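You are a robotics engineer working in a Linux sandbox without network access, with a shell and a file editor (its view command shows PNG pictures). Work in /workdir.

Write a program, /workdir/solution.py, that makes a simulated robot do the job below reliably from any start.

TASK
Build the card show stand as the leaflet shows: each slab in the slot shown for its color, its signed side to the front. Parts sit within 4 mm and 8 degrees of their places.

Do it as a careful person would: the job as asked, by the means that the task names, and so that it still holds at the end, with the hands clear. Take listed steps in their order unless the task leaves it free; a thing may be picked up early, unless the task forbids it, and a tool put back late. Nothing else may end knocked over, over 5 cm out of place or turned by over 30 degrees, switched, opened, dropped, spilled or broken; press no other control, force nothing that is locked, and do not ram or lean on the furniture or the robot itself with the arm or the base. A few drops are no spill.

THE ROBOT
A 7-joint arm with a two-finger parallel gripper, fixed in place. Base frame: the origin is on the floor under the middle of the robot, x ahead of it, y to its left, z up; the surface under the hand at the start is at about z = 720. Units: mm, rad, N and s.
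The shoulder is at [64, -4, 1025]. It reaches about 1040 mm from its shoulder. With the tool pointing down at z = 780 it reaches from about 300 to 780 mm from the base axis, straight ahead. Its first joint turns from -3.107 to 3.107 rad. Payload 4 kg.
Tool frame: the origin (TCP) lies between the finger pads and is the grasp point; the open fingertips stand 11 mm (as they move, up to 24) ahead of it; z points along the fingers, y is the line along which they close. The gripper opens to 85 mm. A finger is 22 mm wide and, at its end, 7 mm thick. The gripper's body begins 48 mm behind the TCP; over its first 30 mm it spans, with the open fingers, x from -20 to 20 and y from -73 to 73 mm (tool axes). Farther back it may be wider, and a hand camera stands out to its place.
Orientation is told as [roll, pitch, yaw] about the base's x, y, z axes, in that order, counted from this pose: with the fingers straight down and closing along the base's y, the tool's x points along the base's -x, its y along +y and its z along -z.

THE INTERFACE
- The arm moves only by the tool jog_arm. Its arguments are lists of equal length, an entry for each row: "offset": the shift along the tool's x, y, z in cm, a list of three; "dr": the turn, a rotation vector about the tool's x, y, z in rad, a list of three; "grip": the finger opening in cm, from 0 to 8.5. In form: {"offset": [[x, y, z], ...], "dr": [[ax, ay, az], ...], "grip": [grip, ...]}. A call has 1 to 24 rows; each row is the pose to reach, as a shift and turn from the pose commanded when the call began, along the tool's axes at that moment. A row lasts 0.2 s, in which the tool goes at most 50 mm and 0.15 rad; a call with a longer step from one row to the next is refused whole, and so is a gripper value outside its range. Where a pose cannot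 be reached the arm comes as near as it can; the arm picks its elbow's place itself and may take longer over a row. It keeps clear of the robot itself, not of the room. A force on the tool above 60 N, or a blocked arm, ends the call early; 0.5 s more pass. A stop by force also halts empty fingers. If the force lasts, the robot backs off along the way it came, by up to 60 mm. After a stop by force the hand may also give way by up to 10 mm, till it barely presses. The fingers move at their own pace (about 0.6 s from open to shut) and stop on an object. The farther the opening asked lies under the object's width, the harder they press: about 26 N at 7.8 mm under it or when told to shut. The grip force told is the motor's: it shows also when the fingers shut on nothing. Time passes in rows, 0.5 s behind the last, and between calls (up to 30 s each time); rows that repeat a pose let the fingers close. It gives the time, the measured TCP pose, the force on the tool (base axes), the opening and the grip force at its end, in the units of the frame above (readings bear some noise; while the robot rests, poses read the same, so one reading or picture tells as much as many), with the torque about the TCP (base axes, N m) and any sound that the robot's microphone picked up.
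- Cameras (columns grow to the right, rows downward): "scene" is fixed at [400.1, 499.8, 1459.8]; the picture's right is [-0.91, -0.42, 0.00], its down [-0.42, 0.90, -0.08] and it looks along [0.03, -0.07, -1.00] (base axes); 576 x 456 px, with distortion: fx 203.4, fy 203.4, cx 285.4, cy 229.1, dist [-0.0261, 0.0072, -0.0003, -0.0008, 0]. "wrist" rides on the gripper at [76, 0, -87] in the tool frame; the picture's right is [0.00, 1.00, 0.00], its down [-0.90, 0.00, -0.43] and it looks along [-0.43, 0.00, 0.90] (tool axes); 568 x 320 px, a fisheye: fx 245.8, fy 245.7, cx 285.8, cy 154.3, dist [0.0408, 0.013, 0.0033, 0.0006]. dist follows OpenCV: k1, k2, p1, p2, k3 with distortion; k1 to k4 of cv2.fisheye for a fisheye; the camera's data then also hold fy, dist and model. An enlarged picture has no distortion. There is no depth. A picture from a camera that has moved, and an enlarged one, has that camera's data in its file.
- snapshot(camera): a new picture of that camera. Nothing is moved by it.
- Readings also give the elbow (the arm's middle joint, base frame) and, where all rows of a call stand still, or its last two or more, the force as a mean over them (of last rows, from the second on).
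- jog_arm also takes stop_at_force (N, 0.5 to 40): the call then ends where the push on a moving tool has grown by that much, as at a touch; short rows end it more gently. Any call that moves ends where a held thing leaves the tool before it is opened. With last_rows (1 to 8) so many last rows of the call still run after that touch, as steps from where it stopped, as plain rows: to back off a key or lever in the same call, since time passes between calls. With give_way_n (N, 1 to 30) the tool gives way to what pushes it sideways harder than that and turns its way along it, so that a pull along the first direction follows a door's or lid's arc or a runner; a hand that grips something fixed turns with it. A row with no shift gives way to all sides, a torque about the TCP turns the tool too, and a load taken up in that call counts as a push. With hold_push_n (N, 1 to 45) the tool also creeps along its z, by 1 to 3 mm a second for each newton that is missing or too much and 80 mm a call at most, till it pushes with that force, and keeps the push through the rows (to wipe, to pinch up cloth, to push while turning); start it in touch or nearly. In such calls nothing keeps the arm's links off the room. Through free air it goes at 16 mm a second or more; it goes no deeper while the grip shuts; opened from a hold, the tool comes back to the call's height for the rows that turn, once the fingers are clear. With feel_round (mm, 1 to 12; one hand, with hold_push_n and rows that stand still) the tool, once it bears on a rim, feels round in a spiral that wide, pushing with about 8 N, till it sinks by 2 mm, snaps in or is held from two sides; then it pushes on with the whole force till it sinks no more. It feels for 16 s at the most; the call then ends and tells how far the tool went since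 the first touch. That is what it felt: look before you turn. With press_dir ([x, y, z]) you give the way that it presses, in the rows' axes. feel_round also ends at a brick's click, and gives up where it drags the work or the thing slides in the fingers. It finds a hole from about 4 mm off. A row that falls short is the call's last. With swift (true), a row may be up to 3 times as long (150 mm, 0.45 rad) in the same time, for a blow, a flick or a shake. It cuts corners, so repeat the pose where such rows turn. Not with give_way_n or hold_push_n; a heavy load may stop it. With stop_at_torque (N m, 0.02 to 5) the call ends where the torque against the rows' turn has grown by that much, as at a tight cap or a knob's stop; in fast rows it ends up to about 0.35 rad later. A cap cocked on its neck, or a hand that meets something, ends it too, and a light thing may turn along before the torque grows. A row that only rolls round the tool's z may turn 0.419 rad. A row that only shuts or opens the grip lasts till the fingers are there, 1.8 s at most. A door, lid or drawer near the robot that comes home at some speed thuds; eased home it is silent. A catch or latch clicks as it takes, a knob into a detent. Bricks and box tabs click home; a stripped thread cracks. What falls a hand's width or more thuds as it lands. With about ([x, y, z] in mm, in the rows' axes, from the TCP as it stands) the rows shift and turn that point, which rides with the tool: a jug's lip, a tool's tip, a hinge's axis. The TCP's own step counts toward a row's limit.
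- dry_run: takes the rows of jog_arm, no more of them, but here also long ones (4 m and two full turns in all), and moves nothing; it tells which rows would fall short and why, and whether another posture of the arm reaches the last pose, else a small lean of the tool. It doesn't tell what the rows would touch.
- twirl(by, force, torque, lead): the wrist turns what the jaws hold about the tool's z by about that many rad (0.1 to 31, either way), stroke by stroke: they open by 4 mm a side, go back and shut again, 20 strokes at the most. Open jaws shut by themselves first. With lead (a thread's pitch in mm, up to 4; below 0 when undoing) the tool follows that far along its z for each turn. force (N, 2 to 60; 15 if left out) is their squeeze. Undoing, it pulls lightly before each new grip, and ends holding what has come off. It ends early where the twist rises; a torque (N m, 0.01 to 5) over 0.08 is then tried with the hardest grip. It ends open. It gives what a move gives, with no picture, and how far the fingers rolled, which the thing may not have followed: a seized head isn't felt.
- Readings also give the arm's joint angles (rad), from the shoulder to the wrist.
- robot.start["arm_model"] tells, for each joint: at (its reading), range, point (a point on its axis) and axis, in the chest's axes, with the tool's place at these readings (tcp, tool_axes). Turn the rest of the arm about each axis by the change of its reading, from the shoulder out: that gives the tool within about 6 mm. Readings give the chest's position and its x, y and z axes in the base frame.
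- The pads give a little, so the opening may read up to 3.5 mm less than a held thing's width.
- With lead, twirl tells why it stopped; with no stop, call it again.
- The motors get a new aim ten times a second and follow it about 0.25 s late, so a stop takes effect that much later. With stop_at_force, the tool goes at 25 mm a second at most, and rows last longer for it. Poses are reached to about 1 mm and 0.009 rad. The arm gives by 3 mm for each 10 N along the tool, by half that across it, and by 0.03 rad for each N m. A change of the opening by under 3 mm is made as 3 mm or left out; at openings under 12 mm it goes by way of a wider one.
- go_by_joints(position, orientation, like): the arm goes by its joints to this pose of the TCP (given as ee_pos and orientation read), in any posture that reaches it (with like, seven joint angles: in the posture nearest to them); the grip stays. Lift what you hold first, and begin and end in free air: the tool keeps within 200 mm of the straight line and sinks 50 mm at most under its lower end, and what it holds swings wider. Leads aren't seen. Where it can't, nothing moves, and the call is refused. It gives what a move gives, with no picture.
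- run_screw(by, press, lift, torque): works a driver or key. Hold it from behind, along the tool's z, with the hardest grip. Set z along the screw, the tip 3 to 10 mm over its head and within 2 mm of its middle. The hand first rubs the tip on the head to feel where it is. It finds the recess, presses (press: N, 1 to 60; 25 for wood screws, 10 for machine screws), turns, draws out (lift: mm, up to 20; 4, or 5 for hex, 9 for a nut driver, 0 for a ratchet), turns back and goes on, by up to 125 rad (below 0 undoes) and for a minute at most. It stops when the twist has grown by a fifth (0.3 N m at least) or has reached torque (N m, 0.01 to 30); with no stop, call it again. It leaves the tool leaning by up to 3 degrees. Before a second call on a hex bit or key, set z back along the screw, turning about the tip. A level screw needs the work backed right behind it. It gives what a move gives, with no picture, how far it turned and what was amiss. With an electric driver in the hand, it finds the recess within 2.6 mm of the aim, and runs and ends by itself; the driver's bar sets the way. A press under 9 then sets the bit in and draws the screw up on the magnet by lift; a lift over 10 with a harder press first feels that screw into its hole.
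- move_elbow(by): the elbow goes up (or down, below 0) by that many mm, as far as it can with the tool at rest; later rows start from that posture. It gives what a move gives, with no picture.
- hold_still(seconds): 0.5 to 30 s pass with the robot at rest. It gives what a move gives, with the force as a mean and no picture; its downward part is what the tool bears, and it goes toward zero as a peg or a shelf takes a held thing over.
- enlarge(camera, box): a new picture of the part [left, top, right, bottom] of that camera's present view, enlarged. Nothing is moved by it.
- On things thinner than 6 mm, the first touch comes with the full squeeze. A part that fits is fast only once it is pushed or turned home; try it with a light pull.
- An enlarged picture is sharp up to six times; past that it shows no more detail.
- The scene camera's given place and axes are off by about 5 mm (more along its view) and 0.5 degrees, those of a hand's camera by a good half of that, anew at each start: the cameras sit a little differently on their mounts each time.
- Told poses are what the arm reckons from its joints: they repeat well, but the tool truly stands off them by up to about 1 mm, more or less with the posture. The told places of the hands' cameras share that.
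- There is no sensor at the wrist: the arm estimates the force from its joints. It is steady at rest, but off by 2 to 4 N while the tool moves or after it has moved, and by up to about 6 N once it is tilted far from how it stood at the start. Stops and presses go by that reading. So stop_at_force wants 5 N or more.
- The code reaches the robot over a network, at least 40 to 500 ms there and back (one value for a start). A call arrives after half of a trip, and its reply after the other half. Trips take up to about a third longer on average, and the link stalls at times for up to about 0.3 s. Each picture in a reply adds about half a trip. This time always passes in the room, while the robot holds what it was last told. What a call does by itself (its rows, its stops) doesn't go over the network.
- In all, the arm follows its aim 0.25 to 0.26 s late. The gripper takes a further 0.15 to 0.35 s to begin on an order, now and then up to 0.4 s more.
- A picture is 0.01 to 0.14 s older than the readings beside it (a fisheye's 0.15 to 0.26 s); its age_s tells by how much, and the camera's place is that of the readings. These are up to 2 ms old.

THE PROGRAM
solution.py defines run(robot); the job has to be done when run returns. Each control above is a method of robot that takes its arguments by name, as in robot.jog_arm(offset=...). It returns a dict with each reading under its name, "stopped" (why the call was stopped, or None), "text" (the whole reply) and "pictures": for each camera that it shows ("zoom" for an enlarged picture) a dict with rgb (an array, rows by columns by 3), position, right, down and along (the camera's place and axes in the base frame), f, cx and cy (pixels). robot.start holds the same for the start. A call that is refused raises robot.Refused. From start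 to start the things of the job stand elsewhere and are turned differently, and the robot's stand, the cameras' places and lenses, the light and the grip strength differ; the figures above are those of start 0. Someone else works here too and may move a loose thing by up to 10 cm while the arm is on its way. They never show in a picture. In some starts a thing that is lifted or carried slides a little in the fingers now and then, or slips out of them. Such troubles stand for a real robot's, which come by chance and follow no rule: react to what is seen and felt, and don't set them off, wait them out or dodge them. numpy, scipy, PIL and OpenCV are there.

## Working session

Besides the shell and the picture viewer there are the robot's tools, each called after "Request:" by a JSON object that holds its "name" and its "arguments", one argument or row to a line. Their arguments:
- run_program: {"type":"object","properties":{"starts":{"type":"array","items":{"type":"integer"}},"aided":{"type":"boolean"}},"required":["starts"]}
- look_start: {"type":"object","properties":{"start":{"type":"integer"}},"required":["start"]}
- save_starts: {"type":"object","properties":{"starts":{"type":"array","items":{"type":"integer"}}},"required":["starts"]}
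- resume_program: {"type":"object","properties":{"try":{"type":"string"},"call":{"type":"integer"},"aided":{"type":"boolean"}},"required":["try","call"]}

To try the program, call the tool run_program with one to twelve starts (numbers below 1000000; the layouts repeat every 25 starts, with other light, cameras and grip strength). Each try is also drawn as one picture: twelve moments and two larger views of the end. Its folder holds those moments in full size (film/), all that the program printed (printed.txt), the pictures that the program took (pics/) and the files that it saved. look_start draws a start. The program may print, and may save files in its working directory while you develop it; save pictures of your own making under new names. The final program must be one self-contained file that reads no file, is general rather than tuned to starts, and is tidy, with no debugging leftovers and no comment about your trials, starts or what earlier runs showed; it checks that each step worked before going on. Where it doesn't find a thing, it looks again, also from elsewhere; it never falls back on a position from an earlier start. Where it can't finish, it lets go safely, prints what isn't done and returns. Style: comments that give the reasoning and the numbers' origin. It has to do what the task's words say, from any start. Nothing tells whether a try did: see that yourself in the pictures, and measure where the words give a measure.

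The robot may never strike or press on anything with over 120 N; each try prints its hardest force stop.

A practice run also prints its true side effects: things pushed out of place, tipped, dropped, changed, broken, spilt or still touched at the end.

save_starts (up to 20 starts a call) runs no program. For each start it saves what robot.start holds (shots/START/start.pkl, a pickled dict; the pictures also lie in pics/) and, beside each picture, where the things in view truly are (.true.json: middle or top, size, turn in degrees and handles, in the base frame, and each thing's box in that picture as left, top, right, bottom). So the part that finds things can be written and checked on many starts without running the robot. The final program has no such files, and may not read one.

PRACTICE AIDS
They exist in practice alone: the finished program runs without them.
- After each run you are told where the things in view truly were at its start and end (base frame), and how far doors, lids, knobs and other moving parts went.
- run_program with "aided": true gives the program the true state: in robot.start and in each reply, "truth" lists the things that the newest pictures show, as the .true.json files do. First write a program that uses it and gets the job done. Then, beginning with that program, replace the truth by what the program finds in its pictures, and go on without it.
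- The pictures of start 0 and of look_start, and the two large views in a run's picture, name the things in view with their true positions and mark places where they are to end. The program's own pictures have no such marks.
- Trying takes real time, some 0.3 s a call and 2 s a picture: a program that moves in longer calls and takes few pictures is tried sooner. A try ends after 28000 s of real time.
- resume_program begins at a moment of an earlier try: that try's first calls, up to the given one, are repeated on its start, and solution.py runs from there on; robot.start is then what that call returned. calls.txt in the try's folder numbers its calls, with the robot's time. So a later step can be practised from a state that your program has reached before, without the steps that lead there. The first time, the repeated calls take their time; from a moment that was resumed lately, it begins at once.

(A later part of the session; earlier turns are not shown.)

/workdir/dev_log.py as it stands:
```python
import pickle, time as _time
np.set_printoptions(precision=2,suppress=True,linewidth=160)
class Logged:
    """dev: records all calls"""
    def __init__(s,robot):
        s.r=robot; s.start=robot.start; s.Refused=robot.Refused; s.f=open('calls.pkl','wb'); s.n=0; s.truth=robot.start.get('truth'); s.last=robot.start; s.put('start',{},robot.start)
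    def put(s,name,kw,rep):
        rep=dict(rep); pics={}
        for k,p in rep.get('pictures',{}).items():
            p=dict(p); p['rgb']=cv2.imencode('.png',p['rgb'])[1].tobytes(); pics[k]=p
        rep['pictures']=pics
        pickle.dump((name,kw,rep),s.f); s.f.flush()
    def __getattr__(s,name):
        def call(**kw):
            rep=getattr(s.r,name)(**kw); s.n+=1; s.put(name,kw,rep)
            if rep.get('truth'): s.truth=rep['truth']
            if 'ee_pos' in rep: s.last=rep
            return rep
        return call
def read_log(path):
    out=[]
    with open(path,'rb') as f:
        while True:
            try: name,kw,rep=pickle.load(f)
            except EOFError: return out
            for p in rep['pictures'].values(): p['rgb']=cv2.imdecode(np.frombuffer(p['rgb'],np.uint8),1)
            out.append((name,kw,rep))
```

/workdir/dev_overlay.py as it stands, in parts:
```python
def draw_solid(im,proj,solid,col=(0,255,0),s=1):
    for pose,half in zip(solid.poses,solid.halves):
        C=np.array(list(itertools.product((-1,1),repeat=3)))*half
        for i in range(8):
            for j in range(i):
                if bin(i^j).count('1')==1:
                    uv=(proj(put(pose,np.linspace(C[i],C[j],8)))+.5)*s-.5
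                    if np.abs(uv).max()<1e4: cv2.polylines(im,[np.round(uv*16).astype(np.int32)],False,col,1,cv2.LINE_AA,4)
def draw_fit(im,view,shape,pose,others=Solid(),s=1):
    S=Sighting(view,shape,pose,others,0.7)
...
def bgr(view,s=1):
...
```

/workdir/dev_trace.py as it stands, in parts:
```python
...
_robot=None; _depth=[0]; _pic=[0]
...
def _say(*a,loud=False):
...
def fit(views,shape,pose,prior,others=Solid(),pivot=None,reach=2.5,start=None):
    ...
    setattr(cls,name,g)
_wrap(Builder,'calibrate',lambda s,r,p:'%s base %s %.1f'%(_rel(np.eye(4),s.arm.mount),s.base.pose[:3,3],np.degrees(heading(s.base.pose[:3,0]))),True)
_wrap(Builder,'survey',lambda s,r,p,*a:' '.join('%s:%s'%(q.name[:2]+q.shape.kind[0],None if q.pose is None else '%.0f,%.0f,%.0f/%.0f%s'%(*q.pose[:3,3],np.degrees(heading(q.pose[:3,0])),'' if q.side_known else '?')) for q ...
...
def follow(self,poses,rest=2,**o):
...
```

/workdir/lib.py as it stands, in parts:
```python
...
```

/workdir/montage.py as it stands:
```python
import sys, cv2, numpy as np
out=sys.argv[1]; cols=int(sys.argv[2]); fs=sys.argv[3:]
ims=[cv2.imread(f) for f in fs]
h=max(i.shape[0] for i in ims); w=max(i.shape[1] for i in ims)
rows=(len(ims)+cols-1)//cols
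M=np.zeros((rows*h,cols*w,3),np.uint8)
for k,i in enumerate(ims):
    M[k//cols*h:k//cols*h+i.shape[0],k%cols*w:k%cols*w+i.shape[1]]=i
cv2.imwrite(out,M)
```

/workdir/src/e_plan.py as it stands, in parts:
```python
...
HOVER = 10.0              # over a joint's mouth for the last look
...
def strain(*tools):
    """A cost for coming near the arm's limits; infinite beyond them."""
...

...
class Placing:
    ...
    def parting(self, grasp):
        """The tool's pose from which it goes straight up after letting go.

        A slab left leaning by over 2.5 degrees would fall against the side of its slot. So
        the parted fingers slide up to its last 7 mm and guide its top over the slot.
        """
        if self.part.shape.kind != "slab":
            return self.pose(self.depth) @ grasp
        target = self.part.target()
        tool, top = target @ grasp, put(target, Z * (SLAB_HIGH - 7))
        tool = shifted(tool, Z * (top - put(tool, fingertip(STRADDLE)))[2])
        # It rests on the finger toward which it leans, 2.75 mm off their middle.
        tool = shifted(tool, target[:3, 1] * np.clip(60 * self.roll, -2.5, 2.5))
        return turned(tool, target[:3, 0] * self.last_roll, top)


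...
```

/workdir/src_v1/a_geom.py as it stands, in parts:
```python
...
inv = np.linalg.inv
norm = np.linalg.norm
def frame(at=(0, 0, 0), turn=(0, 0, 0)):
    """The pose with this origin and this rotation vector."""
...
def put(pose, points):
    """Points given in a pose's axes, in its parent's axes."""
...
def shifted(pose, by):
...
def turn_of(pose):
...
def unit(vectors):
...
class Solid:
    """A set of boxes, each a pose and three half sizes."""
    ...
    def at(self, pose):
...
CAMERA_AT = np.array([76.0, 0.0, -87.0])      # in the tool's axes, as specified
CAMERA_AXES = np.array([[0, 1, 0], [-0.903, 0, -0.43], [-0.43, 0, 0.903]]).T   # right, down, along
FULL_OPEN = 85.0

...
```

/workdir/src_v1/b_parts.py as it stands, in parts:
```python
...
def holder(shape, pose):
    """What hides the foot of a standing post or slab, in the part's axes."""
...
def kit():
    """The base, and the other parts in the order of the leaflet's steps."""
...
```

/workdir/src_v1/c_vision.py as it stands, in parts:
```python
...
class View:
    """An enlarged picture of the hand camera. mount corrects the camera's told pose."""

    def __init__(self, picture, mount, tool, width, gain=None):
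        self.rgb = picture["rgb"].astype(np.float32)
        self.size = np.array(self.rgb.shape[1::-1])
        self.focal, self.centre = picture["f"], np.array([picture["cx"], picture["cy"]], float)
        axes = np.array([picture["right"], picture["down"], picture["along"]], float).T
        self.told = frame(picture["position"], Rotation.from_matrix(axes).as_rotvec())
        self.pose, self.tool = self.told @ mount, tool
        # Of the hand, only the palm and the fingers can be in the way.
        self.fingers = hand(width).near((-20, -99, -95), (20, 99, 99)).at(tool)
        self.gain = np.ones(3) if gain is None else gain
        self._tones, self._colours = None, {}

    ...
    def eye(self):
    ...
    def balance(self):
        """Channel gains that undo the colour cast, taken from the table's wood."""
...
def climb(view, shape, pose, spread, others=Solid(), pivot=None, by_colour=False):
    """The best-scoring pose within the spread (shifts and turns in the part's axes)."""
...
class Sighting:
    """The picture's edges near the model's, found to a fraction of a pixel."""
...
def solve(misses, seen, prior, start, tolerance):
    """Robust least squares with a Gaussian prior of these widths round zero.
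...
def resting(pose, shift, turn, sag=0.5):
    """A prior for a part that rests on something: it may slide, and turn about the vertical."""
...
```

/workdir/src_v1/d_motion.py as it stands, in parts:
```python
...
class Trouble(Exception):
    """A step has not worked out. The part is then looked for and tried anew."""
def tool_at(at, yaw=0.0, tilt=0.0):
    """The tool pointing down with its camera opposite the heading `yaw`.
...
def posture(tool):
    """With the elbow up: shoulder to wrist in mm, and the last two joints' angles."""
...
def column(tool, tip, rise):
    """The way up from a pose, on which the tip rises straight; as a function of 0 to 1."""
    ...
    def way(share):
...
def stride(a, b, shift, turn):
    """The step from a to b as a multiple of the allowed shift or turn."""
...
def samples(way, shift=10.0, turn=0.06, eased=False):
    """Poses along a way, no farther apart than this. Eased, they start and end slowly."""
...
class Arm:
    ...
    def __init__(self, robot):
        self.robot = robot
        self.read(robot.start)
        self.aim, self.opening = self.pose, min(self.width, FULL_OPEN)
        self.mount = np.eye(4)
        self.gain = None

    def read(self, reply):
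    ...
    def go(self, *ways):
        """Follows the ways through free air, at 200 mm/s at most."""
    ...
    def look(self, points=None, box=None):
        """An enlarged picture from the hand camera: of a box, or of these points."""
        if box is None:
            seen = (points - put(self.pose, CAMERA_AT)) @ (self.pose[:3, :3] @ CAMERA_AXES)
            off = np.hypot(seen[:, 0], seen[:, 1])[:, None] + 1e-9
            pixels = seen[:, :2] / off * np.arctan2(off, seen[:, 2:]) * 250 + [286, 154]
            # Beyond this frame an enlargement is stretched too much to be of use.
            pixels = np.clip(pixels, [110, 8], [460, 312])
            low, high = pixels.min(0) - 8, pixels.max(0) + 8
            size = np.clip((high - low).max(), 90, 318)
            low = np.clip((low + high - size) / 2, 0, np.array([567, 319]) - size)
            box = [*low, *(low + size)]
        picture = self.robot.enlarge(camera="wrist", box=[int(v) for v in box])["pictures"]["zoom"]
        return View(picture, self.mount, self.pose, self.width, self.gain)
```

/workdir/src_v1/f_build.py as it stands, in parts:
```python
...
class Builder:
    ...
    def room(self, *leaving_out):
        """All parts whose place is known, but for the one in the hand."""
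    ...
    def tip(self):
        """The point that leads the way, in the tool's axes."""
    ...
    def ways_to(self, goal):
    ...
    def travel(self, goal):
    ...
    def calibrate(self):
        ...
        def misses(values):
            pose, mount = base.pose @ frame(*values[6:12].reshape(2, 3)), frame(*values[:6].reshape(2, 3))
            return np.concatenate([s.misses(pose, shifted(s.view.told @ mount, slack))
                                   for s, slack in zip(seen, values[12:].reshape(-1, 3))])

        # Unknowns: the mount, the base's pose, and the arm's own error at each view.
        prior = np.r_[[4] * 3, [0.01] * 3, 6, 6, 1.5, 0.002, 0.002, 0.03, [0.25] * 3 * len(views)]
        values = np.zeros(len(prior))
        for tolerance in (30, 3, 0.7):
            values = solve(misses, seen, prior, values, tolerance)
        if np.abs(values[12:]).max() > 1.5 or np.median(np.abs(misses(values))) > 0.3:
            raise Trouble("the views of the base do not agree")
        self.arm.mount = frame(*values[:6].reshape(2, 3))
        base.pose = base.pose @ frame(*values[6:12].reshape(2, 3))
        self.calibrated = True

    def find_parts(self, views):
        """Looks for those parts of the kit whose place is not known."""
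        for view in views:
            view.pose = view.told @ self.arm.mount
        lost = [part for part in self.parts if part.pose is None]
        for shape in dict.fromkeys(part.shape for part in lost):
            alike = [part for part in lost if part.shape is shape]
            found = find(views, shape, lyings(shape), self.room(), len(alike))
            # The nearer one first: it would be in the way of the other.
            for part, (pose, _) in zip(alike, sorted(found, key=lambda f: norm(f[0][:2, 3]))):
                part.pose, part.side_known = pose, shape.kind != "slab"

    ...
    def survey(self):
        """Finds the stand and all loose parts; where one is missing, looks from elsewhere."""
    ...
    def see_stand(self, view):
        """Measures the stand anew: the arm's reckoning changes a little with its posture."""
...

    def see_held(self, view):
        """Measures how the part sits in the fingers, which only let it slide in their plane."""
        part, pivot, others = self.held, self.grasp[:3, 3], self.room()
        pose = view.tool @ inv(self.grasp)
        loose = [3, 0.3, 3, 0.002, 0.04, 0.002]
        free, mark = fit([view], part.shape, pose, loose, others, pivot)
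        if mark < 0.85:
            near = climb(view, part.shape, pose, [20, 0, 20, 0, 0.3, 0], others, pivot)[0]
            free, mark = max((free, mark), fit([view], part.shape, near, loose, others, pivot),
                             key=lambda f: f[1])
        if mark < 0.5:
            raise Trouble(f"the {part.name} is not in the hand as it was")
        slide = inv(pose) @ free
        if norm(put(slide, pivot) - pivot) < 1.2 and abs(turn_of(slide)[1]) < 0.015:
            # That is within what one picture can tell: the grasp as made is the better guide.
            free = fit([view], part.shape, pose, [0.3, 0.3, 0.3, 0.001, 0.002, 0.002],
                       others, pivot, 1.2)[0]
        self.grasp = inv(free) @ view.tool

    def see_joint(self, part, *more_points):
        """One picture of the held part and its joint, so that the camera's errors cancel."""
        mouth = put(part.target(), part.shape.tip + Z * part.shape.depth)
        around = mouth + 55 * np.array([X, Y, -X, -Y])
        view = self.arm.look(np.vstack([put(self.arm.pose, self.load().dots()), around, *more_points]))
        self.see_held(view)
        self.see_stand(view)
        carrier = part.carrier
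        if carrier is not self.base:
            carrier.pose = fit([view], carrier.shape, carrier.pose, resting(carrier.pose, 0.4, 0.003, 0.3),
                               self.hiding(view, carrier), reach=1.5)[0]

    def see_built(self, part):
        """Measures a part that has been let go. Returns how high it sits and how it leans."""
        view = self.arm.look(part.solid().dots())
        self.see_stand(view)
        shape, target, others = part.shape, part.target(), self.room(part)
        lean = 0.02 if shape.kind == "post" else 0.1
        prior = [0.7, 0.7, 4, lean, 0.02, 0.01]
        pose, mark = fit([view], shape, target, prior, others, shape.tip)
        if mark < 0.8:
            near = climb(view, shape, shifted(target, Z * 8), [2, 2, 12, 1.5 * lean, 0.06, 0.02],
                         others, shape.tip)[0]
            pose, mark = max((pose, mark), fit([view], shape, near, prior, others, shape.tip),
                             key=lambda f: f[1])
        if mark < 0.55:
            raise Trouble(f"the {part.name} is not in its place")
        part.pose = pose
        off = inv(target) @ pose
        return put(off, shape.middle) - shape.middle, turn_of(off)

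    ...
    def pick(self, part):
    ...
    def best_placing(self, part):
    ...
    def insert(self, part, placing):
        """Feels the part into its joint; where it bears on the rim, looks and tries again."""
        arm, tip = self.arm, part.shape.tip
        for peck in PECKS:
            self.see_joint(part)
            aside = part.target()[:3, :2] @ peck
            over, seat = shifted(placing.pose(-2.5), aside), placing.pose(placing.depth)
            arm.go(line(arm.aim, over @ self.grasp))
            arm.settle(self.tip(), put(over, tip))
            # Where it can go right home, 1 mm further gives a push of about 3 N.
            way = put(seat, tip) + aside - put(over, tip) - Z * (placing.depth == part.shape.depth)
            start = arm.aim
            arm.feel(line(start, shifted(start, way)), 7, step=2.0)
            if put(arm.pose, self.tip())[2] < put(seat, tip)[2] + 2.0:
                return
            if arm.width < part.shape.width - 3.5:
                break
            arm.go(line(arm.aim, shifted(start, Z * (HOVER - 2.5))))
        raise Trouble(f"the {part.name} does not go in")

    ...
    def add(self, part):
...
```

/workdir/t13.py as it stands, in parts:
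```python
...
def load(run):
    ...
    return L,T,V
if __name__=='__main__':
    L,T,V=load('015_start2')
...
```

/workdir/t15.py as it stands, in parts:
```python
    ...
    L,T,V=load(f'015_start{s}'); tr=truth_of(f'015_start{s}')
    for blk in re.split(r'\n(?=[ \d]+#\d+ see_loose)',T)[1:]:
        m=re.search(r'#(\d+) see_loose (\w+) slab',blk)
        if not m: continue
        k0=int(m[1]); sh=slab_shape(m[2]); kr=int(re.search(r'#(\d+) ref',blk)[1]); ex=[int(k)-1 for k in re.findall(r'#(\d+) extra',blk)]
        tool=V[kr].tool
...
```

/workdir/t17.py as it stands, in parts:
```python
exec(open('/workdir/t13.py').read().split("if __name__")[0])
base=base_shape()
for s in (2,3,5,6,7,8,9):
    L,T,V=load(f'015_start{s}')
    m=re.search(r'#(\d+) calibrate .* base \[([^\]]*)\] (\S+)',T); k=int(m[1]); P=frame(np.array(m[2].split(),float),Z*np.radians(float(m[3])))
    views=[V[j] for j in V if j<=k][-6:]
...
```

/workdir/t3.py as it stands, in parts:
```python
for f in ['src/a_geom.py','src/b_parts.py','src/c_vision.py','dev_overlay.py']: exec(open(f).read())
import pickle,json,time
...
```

```bash
cd /workdir && cat > t18.py <<'E'
import sys,pickle,numpy as np
def log(run):
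    out=[]
    with open(f'/workdir/runs/{run}/calls.pkl','rb') as f:
        while True:
            try: out.append(pickle.load(f))
            except EOFError: return out
for run in sys.argv[1:]:
    L=log(run); base=None; seen={}
    for k,(n,kw,r) in enumerate(L):
        for t in r.get('truth') or []:
            if t['name']=='display base': base=t
        for t in r.get('truth') or []:
            if 'slab' in t['name'] and base:
                a=np.radians(base['yaw']); d=np.array(t['centre'])-base['centre']; x,y=d[0]*np.cos(a)+d[1]*np.sin(a),-d[0]*np.sin(a)+d[1]*np.cos(a)
                if abs(abs(x)-44)<3 and int(t['centre'][2]) in (797,869,934):
                    key=(int(np.sign(x)),int(t['centre'][2])); v=t['tilt']
                    if seen.get(key,0)!=v: print(run,k,key,'tilt',v,'y %.1f'%y)
                    seen[key]=v
E
python3 t18.py 015_start2 015_start7 015_start5 015_start6 015_start8 015_start9; grep -v pic runs/015_start2/trace.txt | sed -n '/see_built purple/,/see_loose red/p' | cut -c1-130 | grep -v joint; grep -v pic runs/015_start7/trace.txt | sed -n '/see_loose blue/,/see_loose red/p' | cut -c1-130
```

```text
015_start2 221 (-1, 934) tilt 2 y 60.8
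015_start2 222 (-1, 934) tilt 4 y 62.2
015_start2 230 (1, 934) tilt 1 y 58.7
015_start2 231 (1, 934) tilt 0 y 58.0
015_start2 258 (-1, 869) tilt 4 y -3.9
015_start2 259 (-1, 869) tilt 5 y -3.9
015_start2 260 (-1, 869) tilt 0 y 1.1
015_start2 305 (1, 869) tilt 5 y -4.4
015_start2 305 (-1, 934) tilt 5 y 63.0
015_start2 306 (1, 869) tilt 1 y 1.2
015_start2 307 (1, 869) tilt 0 y 0.6
015_start2 352 (-1, 797) tilt 5 y -62.1
015_start2 353 (-1, 797) tilt 0 y -57.1
015_start2 377 (1, 797) tilt 5 y -63.5
015_start2 378 (1, 797) tilt 0 y -57.8
015_start7 180 (-1, 934) tilt 5 y 53.8
015_start7 181 (-1, 934) tilt 0 y 58.8
015_start7 207 (1, 934) tilt 5 y 53.5
015_start7 208 (1, 934) tilt 0 y 59.3
015_start7 247 (-1, 869) tilt 5 y -5.0
015_start7 248 (-1, 869) tilt 0 y 0.9
015_start7 274 (1, 869) tilt 5 y -4.8
015_start7 275 (1, 869) tilt 0 y 1.6
015_start7 276 (1, 869) tilt 3 y -2.5
015_start7 301 (-1, 797) tilt 5 y -63.5
015_start7 302 (-1, 797) tilt 0 y -57.7
015_start7 329 (1, 797) tilt 5 y -63.3
015_start7 330 (1, 797) tilt 0 y -57.5
015_start5 200 (-1, 934) tilt 1 y 57.4
015_start5 201 (-1, 934) tilt 0 y 57.4
015_start5 254 (-1, 869) tilt 4 y -6.2
015_start5 255 (-1, 869) tilt 5 y -5.2
015_start5 256 (-1, 869) tilt 0 y -0.8
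015_start5 297 (1, 869) tilt 5 y -5.5
015_start5 299 (1, 869) tilt 0 y 0.2
015_start5 377 (-1, 797) tilt 5 y -63.7
015_start5 378 (-1, 797) tilt 0 y -57.4
015_start5 401 (1, 797) tilt 5 y -64.0
015_start5 402 (1, 797) tilt 0 y -57.7
015_start6 236 (-1, 869) tilt 4 y -4.1
015_start6 238 (-1, 869) tilt 0 y 0.9
015_start6 273 (1, 869) tilt 4 y -3.0
015_start6 275 (1, 869) tilt 0 y 1.3
015_start6 302 (-1, 797) tilt 5 y -62.8
015_start6 303 (-1, 797) tilt 0 y -57.2
015_start6 329 (1, 797) tilt 5 y -62.5
015_start6 330 (1, 797) tilt 0 y -56.9
015_start8 235 (-1, 934) tilt 1 y 57.7
015_start8 236 (-1, 934) tilt 0 y 58.3
015_start8 292 (-1, 869) tilt 4 y -4.4
015_start8 293 (-1, 869) tilt 5 y -4.4
015_start8 294 (-1, 869) tilt 1 y 2.0
015_start8 295 (-1, 869) tilt 0 y 0.6
015_start8 344 (1, 869) tilt 3 y -2.2
015_start8 345 (1, 869) tilt 4 y -2.8
015_start8 346 (1, 869) tilt 0 y 0.8
015_start8 373 (-1, 797) tilt 5 y -62.9
015_start8 382 (-1, 797) tilt 4 y -62.6
015_start8 388 (-1, 797) tilt 5 y -62.6
015_start8 406 (-1, 797) tilt 4 y -62.1
015_start8 415 (-1, 797) tilt 5 y -62.6
015_start8 424 (-1, 797) tilt 4 y -61.8
015_start9 192 (-1, 934) tilt 1 y 56.5
015_start9 193 (-1, 934) tilt 0 y 56.5
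015_start9 245 (-1, 869) tilt 5 y -5.3
015_start9 246 (-1, 869) tilt 0 y -0.3
015_start9 274 (1, 869) tilt 5 y -5.0
015_start9 275 (1, 869) tilt 0 y 0.3
  371 #234 see_built purple slab [-0.2 -0.1  0. ] [-2 -4  1] [0.96, 1.0]
  383 #237 see_loose green slab [-0.1 -0.1  0.5] [ 0  0 -4] [1.0]
  401 #250 carry roll 0.08/0.09 depth 14.9 q [562.94   1.27   1.89] 
  408 #258 insert off [ 0.2 -0.1  0.1] F [-0.2 -0.4  0.4] None 
  413 #262 see_built green slab [0.7 0.4 0.1] [ 1 -3  4] [0.92, 0.97]
  420 #264 see_loose blue slab [-0.1 -0.1  0.4] [ 0  0 -7] [1.0]
  443 #278 carry roll 0.08/0.17 depth 14.9 q [554.44   1.31  -1.25] 
  449 #286   cut short stopped in row 5: the force on the tool changed by as much a F [-0.7 -2.5  1.6] w 6.5 [ -2.6   1.4 -12.7] [
  456 #295   cut short stopped in row 5: the force on the tool changed by as much a F [-0.6 -0.8  2.4] w 6.5 [ -2.5  -0.2 -12.7] [
  465 #304 insert off [1.5 0.1 0. ] F [-2.1 -1.9 -0.9] None 
  469 #308 see_built blue slab [-0.  -0.4 -0.1] [-4 -3  6] [0.91, 0.95]
  481 #311 see_loose red slab [0.1 0.3 0.3] [ 1  0 -7] [1.0]
  416 #252 see_loose blue slab [0.2 0.4 0.2] [  0   0 -10] [1.0]
  432 #262 see_joint held [ 0.4 -0.1  0.2] [ 0 -1  0] stand [-0.5  0.3  0. ] [ 1  0 -2] [1.0, 1.0, 0.93, 0.95]
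  435 #265 carry roll 0.11/0.17 depth 11.2 q [618.31   1.12   1.69] 
  435 #266 see_joint held [ 0.1 -0.3 -0.1] [0 0 1] stand [0.2 0.1 0.4] [1 0 1] [1.0, 1.0, 0.95, 1.0]
  442 #273 insert off [0.  0.  0.5] F [-0.3 -1.4  0.1] None 
  447 #277 see_built blue slab [ 0.7  0.4 -0.5] [55 -8  1] [0.86, 0.78, 1.0]
  455 #279 see_loose red slab [0.6 0.3 0.1] [ 0  0 -2] [1.0]
```

```bash
cd /workdir && python3 montage.py pics/m.png 3 runs/015_start3/ov_128_see_joint.jpg runs/015_start4/ov_133_see_joint.jpg runs/015_start8/ov_362_see_joint.jpg && python3 -c "
import json,glob
seen=set()
for f in sorted(glob.glob('/workdir/shots/*/pics/000_*.true.json')):
    for t in json.load(open(f))['things']:
        if ('leaf' in t['name']) and tuple(t['centre']) not in seen: seen.add(tuple(t['centre'])); print(f.split('/')[3],t['centre'],t['size'],t['yaw'],t['tilt'],t['foot_top_z'])
        if t['name'] in ('foam block','sorting block') and t['name'] not in seen: seen.add(t['name']); print(t)
"
```

```text
{'name': 'foam block', 'centre': [192.0, 519.0, 730.0], 'size': [256.0, 190.0, 20.0], 'yaw': -52.0, 'tilt': 0, 'foot_top_z': [720.0, 740.0], 'box': [303, 236, 373, 319]}
{'name': 'sorting block', 'centre': [553.0, 90.0, 734.0], 'size': [210.0, 190.0, 28.0], 'yaw': -43.0, 'tilt': 0, 'foot_top_z': [720.0, 748.0], 'box': [280, 154, 327, 199]}
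```

View /workdir/pics/m.png

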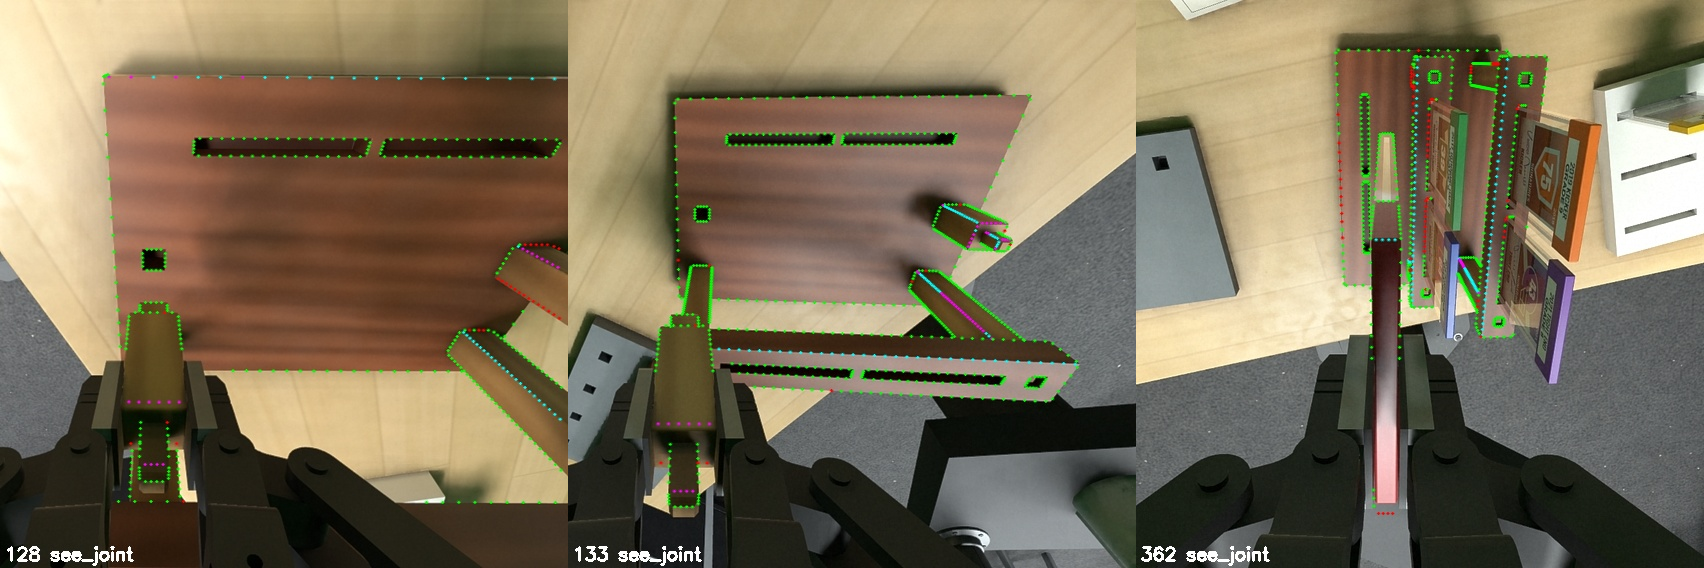

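```bash
cd /workdir && cat > t19.py <<'E'
# builds the in-hand test set
exec(open('/workdir/t13.py').read().split("if __name__")[0])
b_,parts_=kit(); byname={p.name:p for p in parts_}
cases=[]
for s in (2,3,4,5,6,7,8,9,10,11):
    L,T,V=load(f'015_start{s}'); tr=[t for j in range(0,26) for t in (L[j][2].get('truth') or [])]
    m=re.search(r'#(\d+) calibrate .* base \[([^\]]*)\] (\S+)',T); k=int(m[1]); P=frame(np.array(m[2].split(),float),Z*np.radians(float(m[3])))
    views=[V[j] for j in V if j<=k][-6:]; base=b_.shape
    C0=frame(CAMERA_AT,Rotation.from_matrix(CAMERA_AXES).as_rotvec())
    seen=[Sighting(v,base,fit([v],base,P,[2,2,2,.005,.005,.01])[0],Solid(),1.0) for v in views]
    def misses(values):
        pose, mount = P @ frame(*values[6:12].reshape(2, 3)), frame(*values[:6].reshape(2, 3))
        return np.concatenate([s.misses(pose, shifted(s.view.tool@C0 @ mount, slack)) for s, slack in zip(seen, values[12:].reshape(-1, 3))])
    prior = np.r_[[4] * 3, [0.01] * 3, 6, 6, 1.5, 0.002, 0.002, 0.03, [0.25] * 3 * len(views)]
    values = np.zeros(len(prior))
    for tolerance in (30, 3, 0.7): values = solve(misses, seen, prior, values, tolerance)
    mount=C0@frame(*values[:6].reshape(2,3)); gain=np.median([V[j].balance() for j in list(V)[:6]],axis=0)
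    for v in V.values(): v.pose=v.tool@mount; v.gain=gain
    for blk in re.split(r'\n(?=[ \d]+#\d+ see_loose)',T)[1:]:
        m=re.search(r'#(\d+) see_loose ([a-z ]+) \[',blk); sh=byname[m[2]].shape
        k0=int(m[1]); kr=int(re.search(r'#(\d+) ref',blk)[1]); js=[int(k) for k in re.findall(r'#(\d+) see_joint',blk)][:2]
        tool=V[kr].tool
        t=min((t for t in tr if sh.kind in t['name']),key=lambda t:norm(np.array(t['centre'])[:2]-put(tool,Z*10)[:2]))
        p0=frame([*t['centre'][:2],726 if sh.kind=='slab' else 740],Z*np.radians(t['yaw']))
        if abs(p0[:3,1]@tool[:3,1])<.5: p0=p0@frame(turn=Z*np.pi/2)
        p1,m1=fit([V[k0]],sh,p0,resting(p0,2.5,.05,.3),holder(sh,p0).at(p0),np.zeros(3),3)
        g=inv(p1)@tool
        # centre and square
        yaw=np.arcsin(g[0,1]*np.sign(g[1,1])); roll=np.arcsin(g[2,1]*np.sign(g[1,1]))
        g=frame(g[:3,3]*(X+Z))@frame(turn=Z*yaw)@frame(turn=-X*roll)@frame(turn=turn_of(g))
        for n,j in enumerate(js):
            v=V[j]; pose=v.tool@inv(g); mid=put(pose,Z*(t['size'][2]/2-(15 if sh.kind=='post' else 0)))
            tt=min((t for t in v.truth if sh.kind in t['name']),key=lambda t:norm(np.array(t['centre'])-mid),default=None)
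            d=(np.array(tt['centre'])-mid)@pose[:3,:3] if tt else None
            cases.append(dict(s=s,k=j,n=n,name=m[2],view=v,g=g,d=d,tilt=tt and tt['tilt'],close=V.get(j+2) if sh.kind=='slab' else None,ref=V[kr],own=np.degrees(np.arccos(pose[2,2]))))
            if d is not None and (norm(d)>2.2): print(s,j,m[2],np.round(d,1),tt['tilt'],'%.1f'%cases[-1]['own'])
for c in cases:
    for k in ('view','close','ref'):
        if c[k] is not None: v=c[k]; c[k]=dict(rgb=v.rgb.astype(np.uint8),f=v.focal,c=v.centre,pose=v.pose,tool=v.tool,gain=v.gain,fingers=(v.fingers.poses,v.fingers.halves))
pickle.dump(cases,open('held.pkl','wb')); print(len(cases))
D=np.array([c['d'] for c in cases if c['d'] is not None and norm(c['d'])<2.2]); print(D.mean(0),D.std(0))
E
python3 t19.py
```

```text
3 38 left tall post [-0.4  0.1 -9.5] 0 0.2
3 40 left tall post [-0.5 -0.4 -9.6] 0 0.3
3 128 right short post [-0.1  0.2 -4.4] 0 0.2
3 130 right short post [-0.8  0.1 -3.6] 2 2.0
3 176 middle rail [-0.1  0.  -4.5] 12 11.6
3 179 middle rail [ 0.5 -0.8 -4. ] 11 11.5
3 223 purple slab [-0.7  0.2 -5.3] 1 0.4
3 227 purple slab [-0.1 -0.7 -5.2] 1 0.7
4 87 top rail [ 0.1 -0.3 -4.6] 0 0.2
4 89 top rail [ 0.4 -0.4 -4.4] 1 0.6
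8 308 blue slab [-0.4 -0.3 -6.9] 4 4.4
8 312 blue slab [-0.5 -0.  -7.3] 4 3.9
8 362 red slab [ 0.1  0.5 -6.7] 5 4.6
8 366 red slab [ 0.3  0.2 -6.6] 5 4.7
10 37 left tall post [ 0.2  0.2 -4.3] 0 0.1
10 39 left tall post [ 0.1  0.2 -4.6] 0 0.1
11 42 left tall post [-0.1  0.5 -2.6] 0 0.1
169
[-0.03  0.03 -0.09] [0.54 0.35 0.42]
```

```bash
cd /workdir && cat > t20.py <<'E'
exec(open('/workdir/lib.py').read())
b_,parts_=kit(); byname={p.name:p for p in parts_}
def mkview(d):
    v=View.__new__(View); v.rgb=d['rgb'].astype(np.float32); v.size=np.array(v.rgb.shape[1::-1]); v.focal=d['f']; v.centre=d['c']; v.pose=d['pose']; v.tool=d['tool']; v.gain=d['gain']
    v.fingers=Solid(list(zip(*d['fingers']))); v._tones=None; v._colours={}; return v
def slide(view,shape,pose,pivot,others=Solid()):
    down=unit(-pose[2,:3]*(X+Z))
    tries=[]
    for d in np.arange(0,16,1.5):
        prior=[0.3,0.3,0.3,.001,.002,.002] if d==0 else [*np.hypot(0.3,down*1.5),.001,.002,.002]
        p,mark=fit([view],shape,pose@frame(down*d),prior,others,pivot,1.2)
        tries.append((mark,d,p))
    return tries
if __name__=='__main__':
  C=pickle.load(open('held.pkl','rb')); t0=time.time()
  for c in C:
    v=mkview(c['view']); sh=byname[c['name']].shape; pose=v.tool@inv(c['g'])
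    T=slide(v,sh,pose,c['g'][:3,3]); best=max(T,key=lambda t:t[0]-0.02*(t[1]>0)-0.002*t[1]); e=(inv(pose)@best[2])[:3,3]
    d=c['d'] if c['d'] is not None else np.zeros(3)
    far=[t[0] for t in T if norm((inv(best[2])@t[2])[:3,3])>1.5]
    if norm(d)>2.2 or norm(e)>1 or best[0]<.85 or best[0]-max(far)<0.06: print(c['s'],c['k'],c['name'],'true',np.round(d,1),'est',np.round(e,1),'mark %.2f'%best[0],'d0 %.2f other %.2f'%(T[0][0],max(far)))
  print(time.time()-t0)
E
python3 t20.py
```

```text
2 65 right tall post true [0.  0.  0.2] est [ 0.8  0.  -2.3] mark 0.93 d0 0.91 other 0.91
2 130 right short post true [ 0.6 -0.3  0.3] est [0.2 0.  0.2] mark 0.93 d0 0.93 other 0.94
2 151 middle rail true [-0.9  0.5 -0.8] est [ 0.1  0.2 -0.1] mark 0.89 d0 0.89 other 0.89
2 153 middle rail true [ 0.2  0.2 -0.7] est [ 0.1  0.2 -0.1] mark 0.96 d0 0.96 other 0.92
3 38 left tall post true [-0.4  0.1 -9.5] est [-0.2 -0.2 -8.5] mark 0.96 d0 0.55 other 0.85
3 40 left tall post true [-0.5 -0.4 -9.6] est [-0.2 -0.  -8.5] mark 1.00 d0 0.62 other 0.94
3 63 right tall post true [0.  0.2 0.4] est [0.  0.1 0.5] mark 1.00 d0 1.00 other 0.95
3 83 top rail true [ 0.1 -0.6 -0.7] est [ 0.  -0.2 -0.2] mark 0.89 d0 0.89 other 0.87
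3 85 top rail true [ 0.1 -0.4 -0.6] est [ 0.  -0.2 -0.1] mark 0.97 d0 0.97 other 0.92
3 108 left short post true [-0.2 -0.4  0.5] est [-0.2 -0.3  0.3] mark 0.91 d0 0.91 other 0.87
3 128 right short post true [-0.1  0.2 -4.4] est [-0.1  0.2 -3.3] mark 0.98 d0 0.70 other 0.76
3 130 right short post true [-0.8  0.1 -3.6] est [-0.1  0.3 -3.3] mark 0.98 d0 0.51 other 0.83
3 176 middle rail true [-0.1  0.  -4.5] est [ 0.1  0.2 -4.1] mark 0.92 d0 0.73 other 0.73
3 179 middle rail true [ 0.5 -0.8 -4. ] est [ 0.1  0.2 -4. ] mark 0.97 d0 0.78 other 0.83
3 223 purple slab true [-0.7  0.2 -5.3] est [-0.4  0.1 -4.5] mark 0.95 d0 0.64 other 0.84
3 227 purple slab true [-0.1 -0.7 -5.2] est [-0.   0.2 -4.7] mark 1.00 d0 0.74 other 0.89
4 40 left tall post true [0.4 1.  0.2] est [-0.3  0.   0.3] mark 0.88 d0 0.88 other 0.83
4 87 top rail true [ 0.1 -0.3 -4.6] est [ 0.   0.  -3.4] mark 0.94 d0 0.84 other 0.84
4 89 top rail true [ 0.4 -0.4 -4.4] est [-0.1  0.  -3.5] mark 0.99 d0 0.86 other 0.86
4 133 right short post true [-0.3  0.2  0.6] est [0.  0.  0.5] mark 0.91 d0 0.91 other 0.86
5 66 right tall post true [0.1 0.5 0.2] est [0.  0.1 0.3] mark 0.94 d0 0.94 other 0.90
6 39 left tall post true [ 0.4 -0.5  0.1] est [0.1 0.2 0. ] mark 0.92 d0 0.92 other 0.87
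6 41 left tall post true [ 0.3  0.5 -0.3] est [0.2 0.2 0.2] mark 0.89 d0 0.89 other 0.89
6 85 top rail true [-0.4  0.1 -0.1] est [-0.3  0.3  0.1] mark 0.85 d0 0.85 other 0.79
6 109 left short post true [0.5 0.1 0.1] est [-0.   0.2  0.2] mark 0.81 d0 0.81 other 0.69
6 127 right short post true [-0.4  0.4 -0.1] est [-0.2  0.2  0.3] mark 0.82 d0 0.82 other 0.73
6 176 orange slab true [ 0.9  0.5 -0.3] est [-0.  -0.   0.2] mark 0.91 d0 0.91 other 0.90
7 42 left tall post true [0.  0.8 0.3] est [0.2 0.1 0. ] mark 0.97 d0 0.97 other 0.96
7 63 right tall post true [ 0.5 -0.2 -0.1] est [-0.  -0.3  0.2] mark 0.96 d0 0.96 other 0.96
7 65 right tall post true [ 0.8 -0.4  0.6] est [-0.1 -0.2  0.2] mark 0.99 d0 0.99 other 0.94
7 227 green slab true [ 0.3  0.1 -0.5] est [ 0.2 -0.2 -0.4] mark 1.00 d0 1.00 other 0.97
8 38 left tall post true [ 0.   0.1 -0.2] est [ 0.1 -0.2  0.4] mark 0.94 d0 0.94 other 0.88
8 40 left tall post true [ 0.9 -0.2  0.3] est [ 0.1 -0.1  0.5] mark 0.94 d0 0.94 other 0.89
8 86 top rail true [-0.6 -0.4 -0.4] est [-0.  -0.1 -0. ] mark 0.85 d0 0.85 other 0.37
8 129 right short post true [-0.  -0.6 -0.3] est [0.  0.2 0.1] mark 0.89 d0 0.89 other 0.87
8 308 blue slab true [-0.4 -0.3 -6.9] est [-0.3  0.1 -6.8] mark 1.00 d0 0.76 other 0.89
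8 312 blue slab true [-0.5 -0.  -7.3] est [-0.8  0.2 -6.7] mark 1.00 d0 0.78 other 0.78
8 362 red slab true [ 0.1  0.5 -6.7] est [ 0.2  0.2 -6.2] mark 1.00 d0 0.70 other 0.89
8 366 red slab true [ 0.3  0.2 -6.6] est [ 0.3  0.2 -6.1] mark 1.00 d0 0.76 other 0.89
9 39 left tall post true [0.5 0.5 0.2] est [-0.4 -0.2  0.3] mark 0.89 d0 0.89 other 0.83
9 41 left tall post true [0.5 0.2 0.4] est [-0.8 -0.1 -1.9] mark 0.91 d0 0.86 other 0.86
9 111 left short post true [ 0.5  0.9 -0.7] est [ 0.2 -0.2  0.2] mark 0.83 d0 0.83 other 0.72
9 158 middle rail true [ 1.4 -0.6 -0.5] est [ 0.3 -0.1 -0.1] mark 0.84 d0 0.84 other 0.80
10 37 left tall post true [ 0.2  0.2 -4.3] est [-0.5 -0.2 -8.6] mark 0.90 d0 0.66 other 0.86
10 39 left tall post true [ 0.1  0.2 -4.6] est [ 0.7 -0.2 -3.2] mark 0.93 d0 0.71 other 0.94
11 40 left tall post true [ 0.2  0.5 -1.9] est [ 0.2  0.4 -2.2] mark 0.99 d0 0.80 other 0.88
11 42 left tall post true [-0.1  0.5 -2.6] est [ 0.2  0.3 -2.2] mark 0.97 d0 0.83 other 0.86
24.60089111328125
```

```bash
cd /workdir && python3 - <<'E'
def sub(f,a,b):
    s=open(f).read(); assert s.count(a)==1,(f,a,s.count(a)); open(f,'w').write(s.replace(a,b))
sub('src/c_vision.py','''    """An enlarged picture of the hand camera. mount corrects the camera's told pose."""''','''    """An enlarged picture of the hand camera. mount is the camera's pose in the tool's axes."""''')
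sub('src/c_vision.py','''        axes = np.array([picture["right"], picture["down"], picture["along"]], float).T
        self.told = frame(picture["position"], Rotation.from_matrix(axes).as_rotvec())
        self.pose, self.tool = self.told @ mount, tool
''','''        self.pose, self.tool = tool @ mount, tool
''')
sub('src/d_motion.py','''        self.mount = np.eye(4)
''','''        camera = robot.start["pictures"]["wrist"]
        axes = np.array([camera["right"], camera["down"], camera["along"]], float).T
        self.mount = inv(self.pose) @ frame(camera["position"], Rotation.from_matrix(axes).as_rotvec())
''')
sub('src/d_motion.py','''            seen = (points - put(self.pose, CAMERA_AT)) @ (self.pose[:3, :3] @ CAMERA_AXES)
''','''            seen = put(inv(self.pose @ self.mount), points)
''')
sub('src/a_geom.py','''CAMERA_AXES = np.array([[0, 1, 0], [-0.903, 0, -0.43], [-0.43, 0, 0.903]]).T   # right, down, along
''','')
sub('src/f_build.py','''shifted(s.view.told @ mount, slack)''','''shifted(s.view.pose @ mount, slack)''')
sub('src/f_build.py','''self.arm.mount = frame(*values[:6].reshape(2, 3))''','''self.arm.mount = self.arm.mount @ frame(*values[:6].reshape(2, 3))''')
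sub('src/f_build.py','''view.pose = view.told @ self.arm.mount''','''view.pose = view.tool @ self.arm.mount''')
s=open('src/f_build.py').read()
a=s.index('    def see_held'); b=s.index('    def see_joint')
s=s[:a]+'''    def see_held(self, view):
        """Measures how the part sits in the fingers. Returns whether it has slid.

        Seen end-on, its pitch is hard to tell. But its weight can only draw it downward
        between the pads, so that way is searched first.
        """
        part, pivot, others = self.held, self.grasp[:3, 3], self.room()
        pose = view.tool @ inv(self.grasp)
        down = unit(-pose[2, :3] * (X + Z))
        tries = []
        for slide in np.arange(0, 19, 1.5):
            prior = [*np.hypot([0.12, 0.3, 0.12], down * (1.5 if slide else 0.3)), 0.001, 0.001, 0.002]
            found, mark = fit([view], part.shape, pose @ frame(down * slide), prior, others, pivot, 1.2)
            tries.append((found, mark - 0.04 * (slide > 0) - 0.003 * slide))
            if slide == 0 and mark > 0.95:
                break
        found, mark = max(tries, key=lambda f: f[1])
        if mark < 0.68:
            near = climb(view, part.shape, pose, [20, 0, 20, 0, 0.3, 0], others, pivot)[0]
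            loose = [3, 0.3, 3, 0.002, 0.04, 0.002]
            found, mark = max((found, mark + 0.1), fit([view], part.shape, near, loose, others, pivot),
                              key=lambda f: f[1])
        if mark < 0.55:
            raise Trouble(f"the {part.name} is not in the hand as it was")
        self.grasp = inv(found) @ view.tool
        return stride(pose, found, 2.0, 0.02) > 1

'''+s[b:]
s=s.replace('''        self.see_held(view)
        self.see_stand(view)
        carrier''','''        slid = self.see_held(view)
        self.see_stand(view)
        carrier''').replace('''reach=1.5)[0]

    def see_built''','''reach=1.5)[0]
        return slid

    def see_built''')
s=s.replace('''        lean = 0.02 if shape.kind == "post" else 0.1
        prior = [0.7, 0.7, 4, lean, 0.02, 0.01]
        pose, mark = fit([view], shape, target, prior, others, shape.tip)
        if mark < 0.8:
''','''        lean = 0.02 if shape.kind == "post" else 0.1
        leans = np.linspace(-0.1, 0.1, 9) if shape.kind == "slab" else [0]
        pose, mark = max((fit([view], shape, target @ frame(turn=X * a), [0.7, 0.5, 0.5, 0.015, 0.005, 0.01],
                              others, shape.tip, 2.0) for a in leans), key=lambda f: f[1])
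        prior = [0.7, 0.7, 4, lean, 0.02, 0.01]
        if mark < 0.75:
''')
s=s.replace('''            if put(arm.pose, self.tip())[2] < put(seat, tip)[2] + 2.0:''','''            if put(arm.pose, self.tip())[2] < put(seat, tip)[2] + 0.45 * placing.depth:''')
s=s.replace('''put(over, tip) - Z * (placing.depth == part.shape.depth)''','''put(over, tip)''').replace('''            # Where it can go right home, 1 mm further gives a push of about 3 N.
''','')
open('src/f_build.py','w').write(s)
sub('src/e_plan.py','np.clip(60 * self.roll, -2.5, 2.5)','np.clip(45 * self.roll, -1.8, 1.8)')
open('dev_drop.py','w').write('''
def viewpoint(point, sight, distance, near):
    """The tool's pose from which the camera sees a point along this line of sight."""
    ahead=unit(np.array([-0.3,0,1.])); options=[]
    for yaw in np.arange(0,2*np.pi,np.pi/6):
        tool=tool_at((0,0,0),yaw); a=tool[:3,:3]@ahead; ax=np.cross(a,sight)
        tool=frame(turn=unit(ax)*np.arctan2(norm(ax),a@sight))@tool
        tool=shifted(tool,point-sight*distance-put(tool,CAMERA_AT))
        options.append((strain(tool)+0.15*abs(posture(tool)[2]-posture(near)[2])+1+tool[2,2],tool))
    return min(options,key=lambda o:o[0])
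def drop_views(self,point):
    self.arm.opening=FULL_OPEN
    out=unit(point*(X+Y)); side=np.cross(Z,out)
    for lean in (0.1*out,0.7*out,0.6*side+0.15*out,-0.6*side+0.15*out,-0.45*out):
        c,tool=viewpoint(point,unit(lean-Z),430,self.arm.aim)
        if c<np.inf:
            try: self.travel(tool)
            except Trouble as e: _say('view failed',e); continue
            self.arm.look(point+170*np.array([X,Y,-X,-Y])); _say('dropview')
def dev_drop(self,part,rng):
    self.pick(part); placing=self.best_placing(part)
    ways=self.ways_to(placing.pose(-HOVER)@self.grasp)
    poses=[pose for way in ways if stride(way(0),way(1),0.02,1e-4)>1 for pose in samples(way,40.0,0.14,eased=True)[1:]]
    k=int(rng.integers(1,len(poses)-2)); arm=self.arm
    if k>12: arm.follow(poses[:k-10],rest=0); poses=poses[k-10:]; k=10
    P=poses[:k+4]; steps=inv(arm.aim)@np.array(P)
    arm.read(arm.robot.jog_arm(offset=(steps[:,:3,3]/10).tolist(),dr=[turn_of(s).tolist() for s in steps],grip=[0]*(k-1)+[(part.shape.width+12)/10]*(len(P)-k+1)))
    arm.aim=arm.pose; arm.opening=part.shape.width+12
    at=put(poses[k],self.tip()); self.held=None; part.pose=None
    _say('DROP',part.name,np.round(at))
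    arm.go(column(arm.aim,self.tip(),max(10,1080-arm.aim[2,3])))
    drop_views(self,np.r_[at[:2],770])
    pickle.dump(dict(n=_robot.n,name=part.name,at=at,mount=arm.mount,gain=arm.gain,poses={p.name:(p.pose,p.built) for p in [self.base]+self.parts}),open('drop_%03d.pkl'%_robot.n,'wb'))
def build(self):
    self.calibrated=False; self.survey()
    rng=np.random.default_rng(int(abs(self.base.pose[0,3])*1000))
    first=int(rng.choice([0,1,2,3,4,5,6,6,6,6,6,6,6,6]))
    for k,part in enumerate(self.parts):
        if first<6 and k>=first:
            if k<6: dev_drop(self,part,rng)
        elif k>=6 and rng.random()<0.55: dev_drop(self,part,rng)
        else: self.add(part)
Builder.build=build
''')
E
sed -i 's/_rel(np.eye(4),s.arm.mount)/np.round(s.arm.mount[:3,3],1)/' dev_trace.py; sh mk.sh dev_drop.py
```

```text
1713 lines
```

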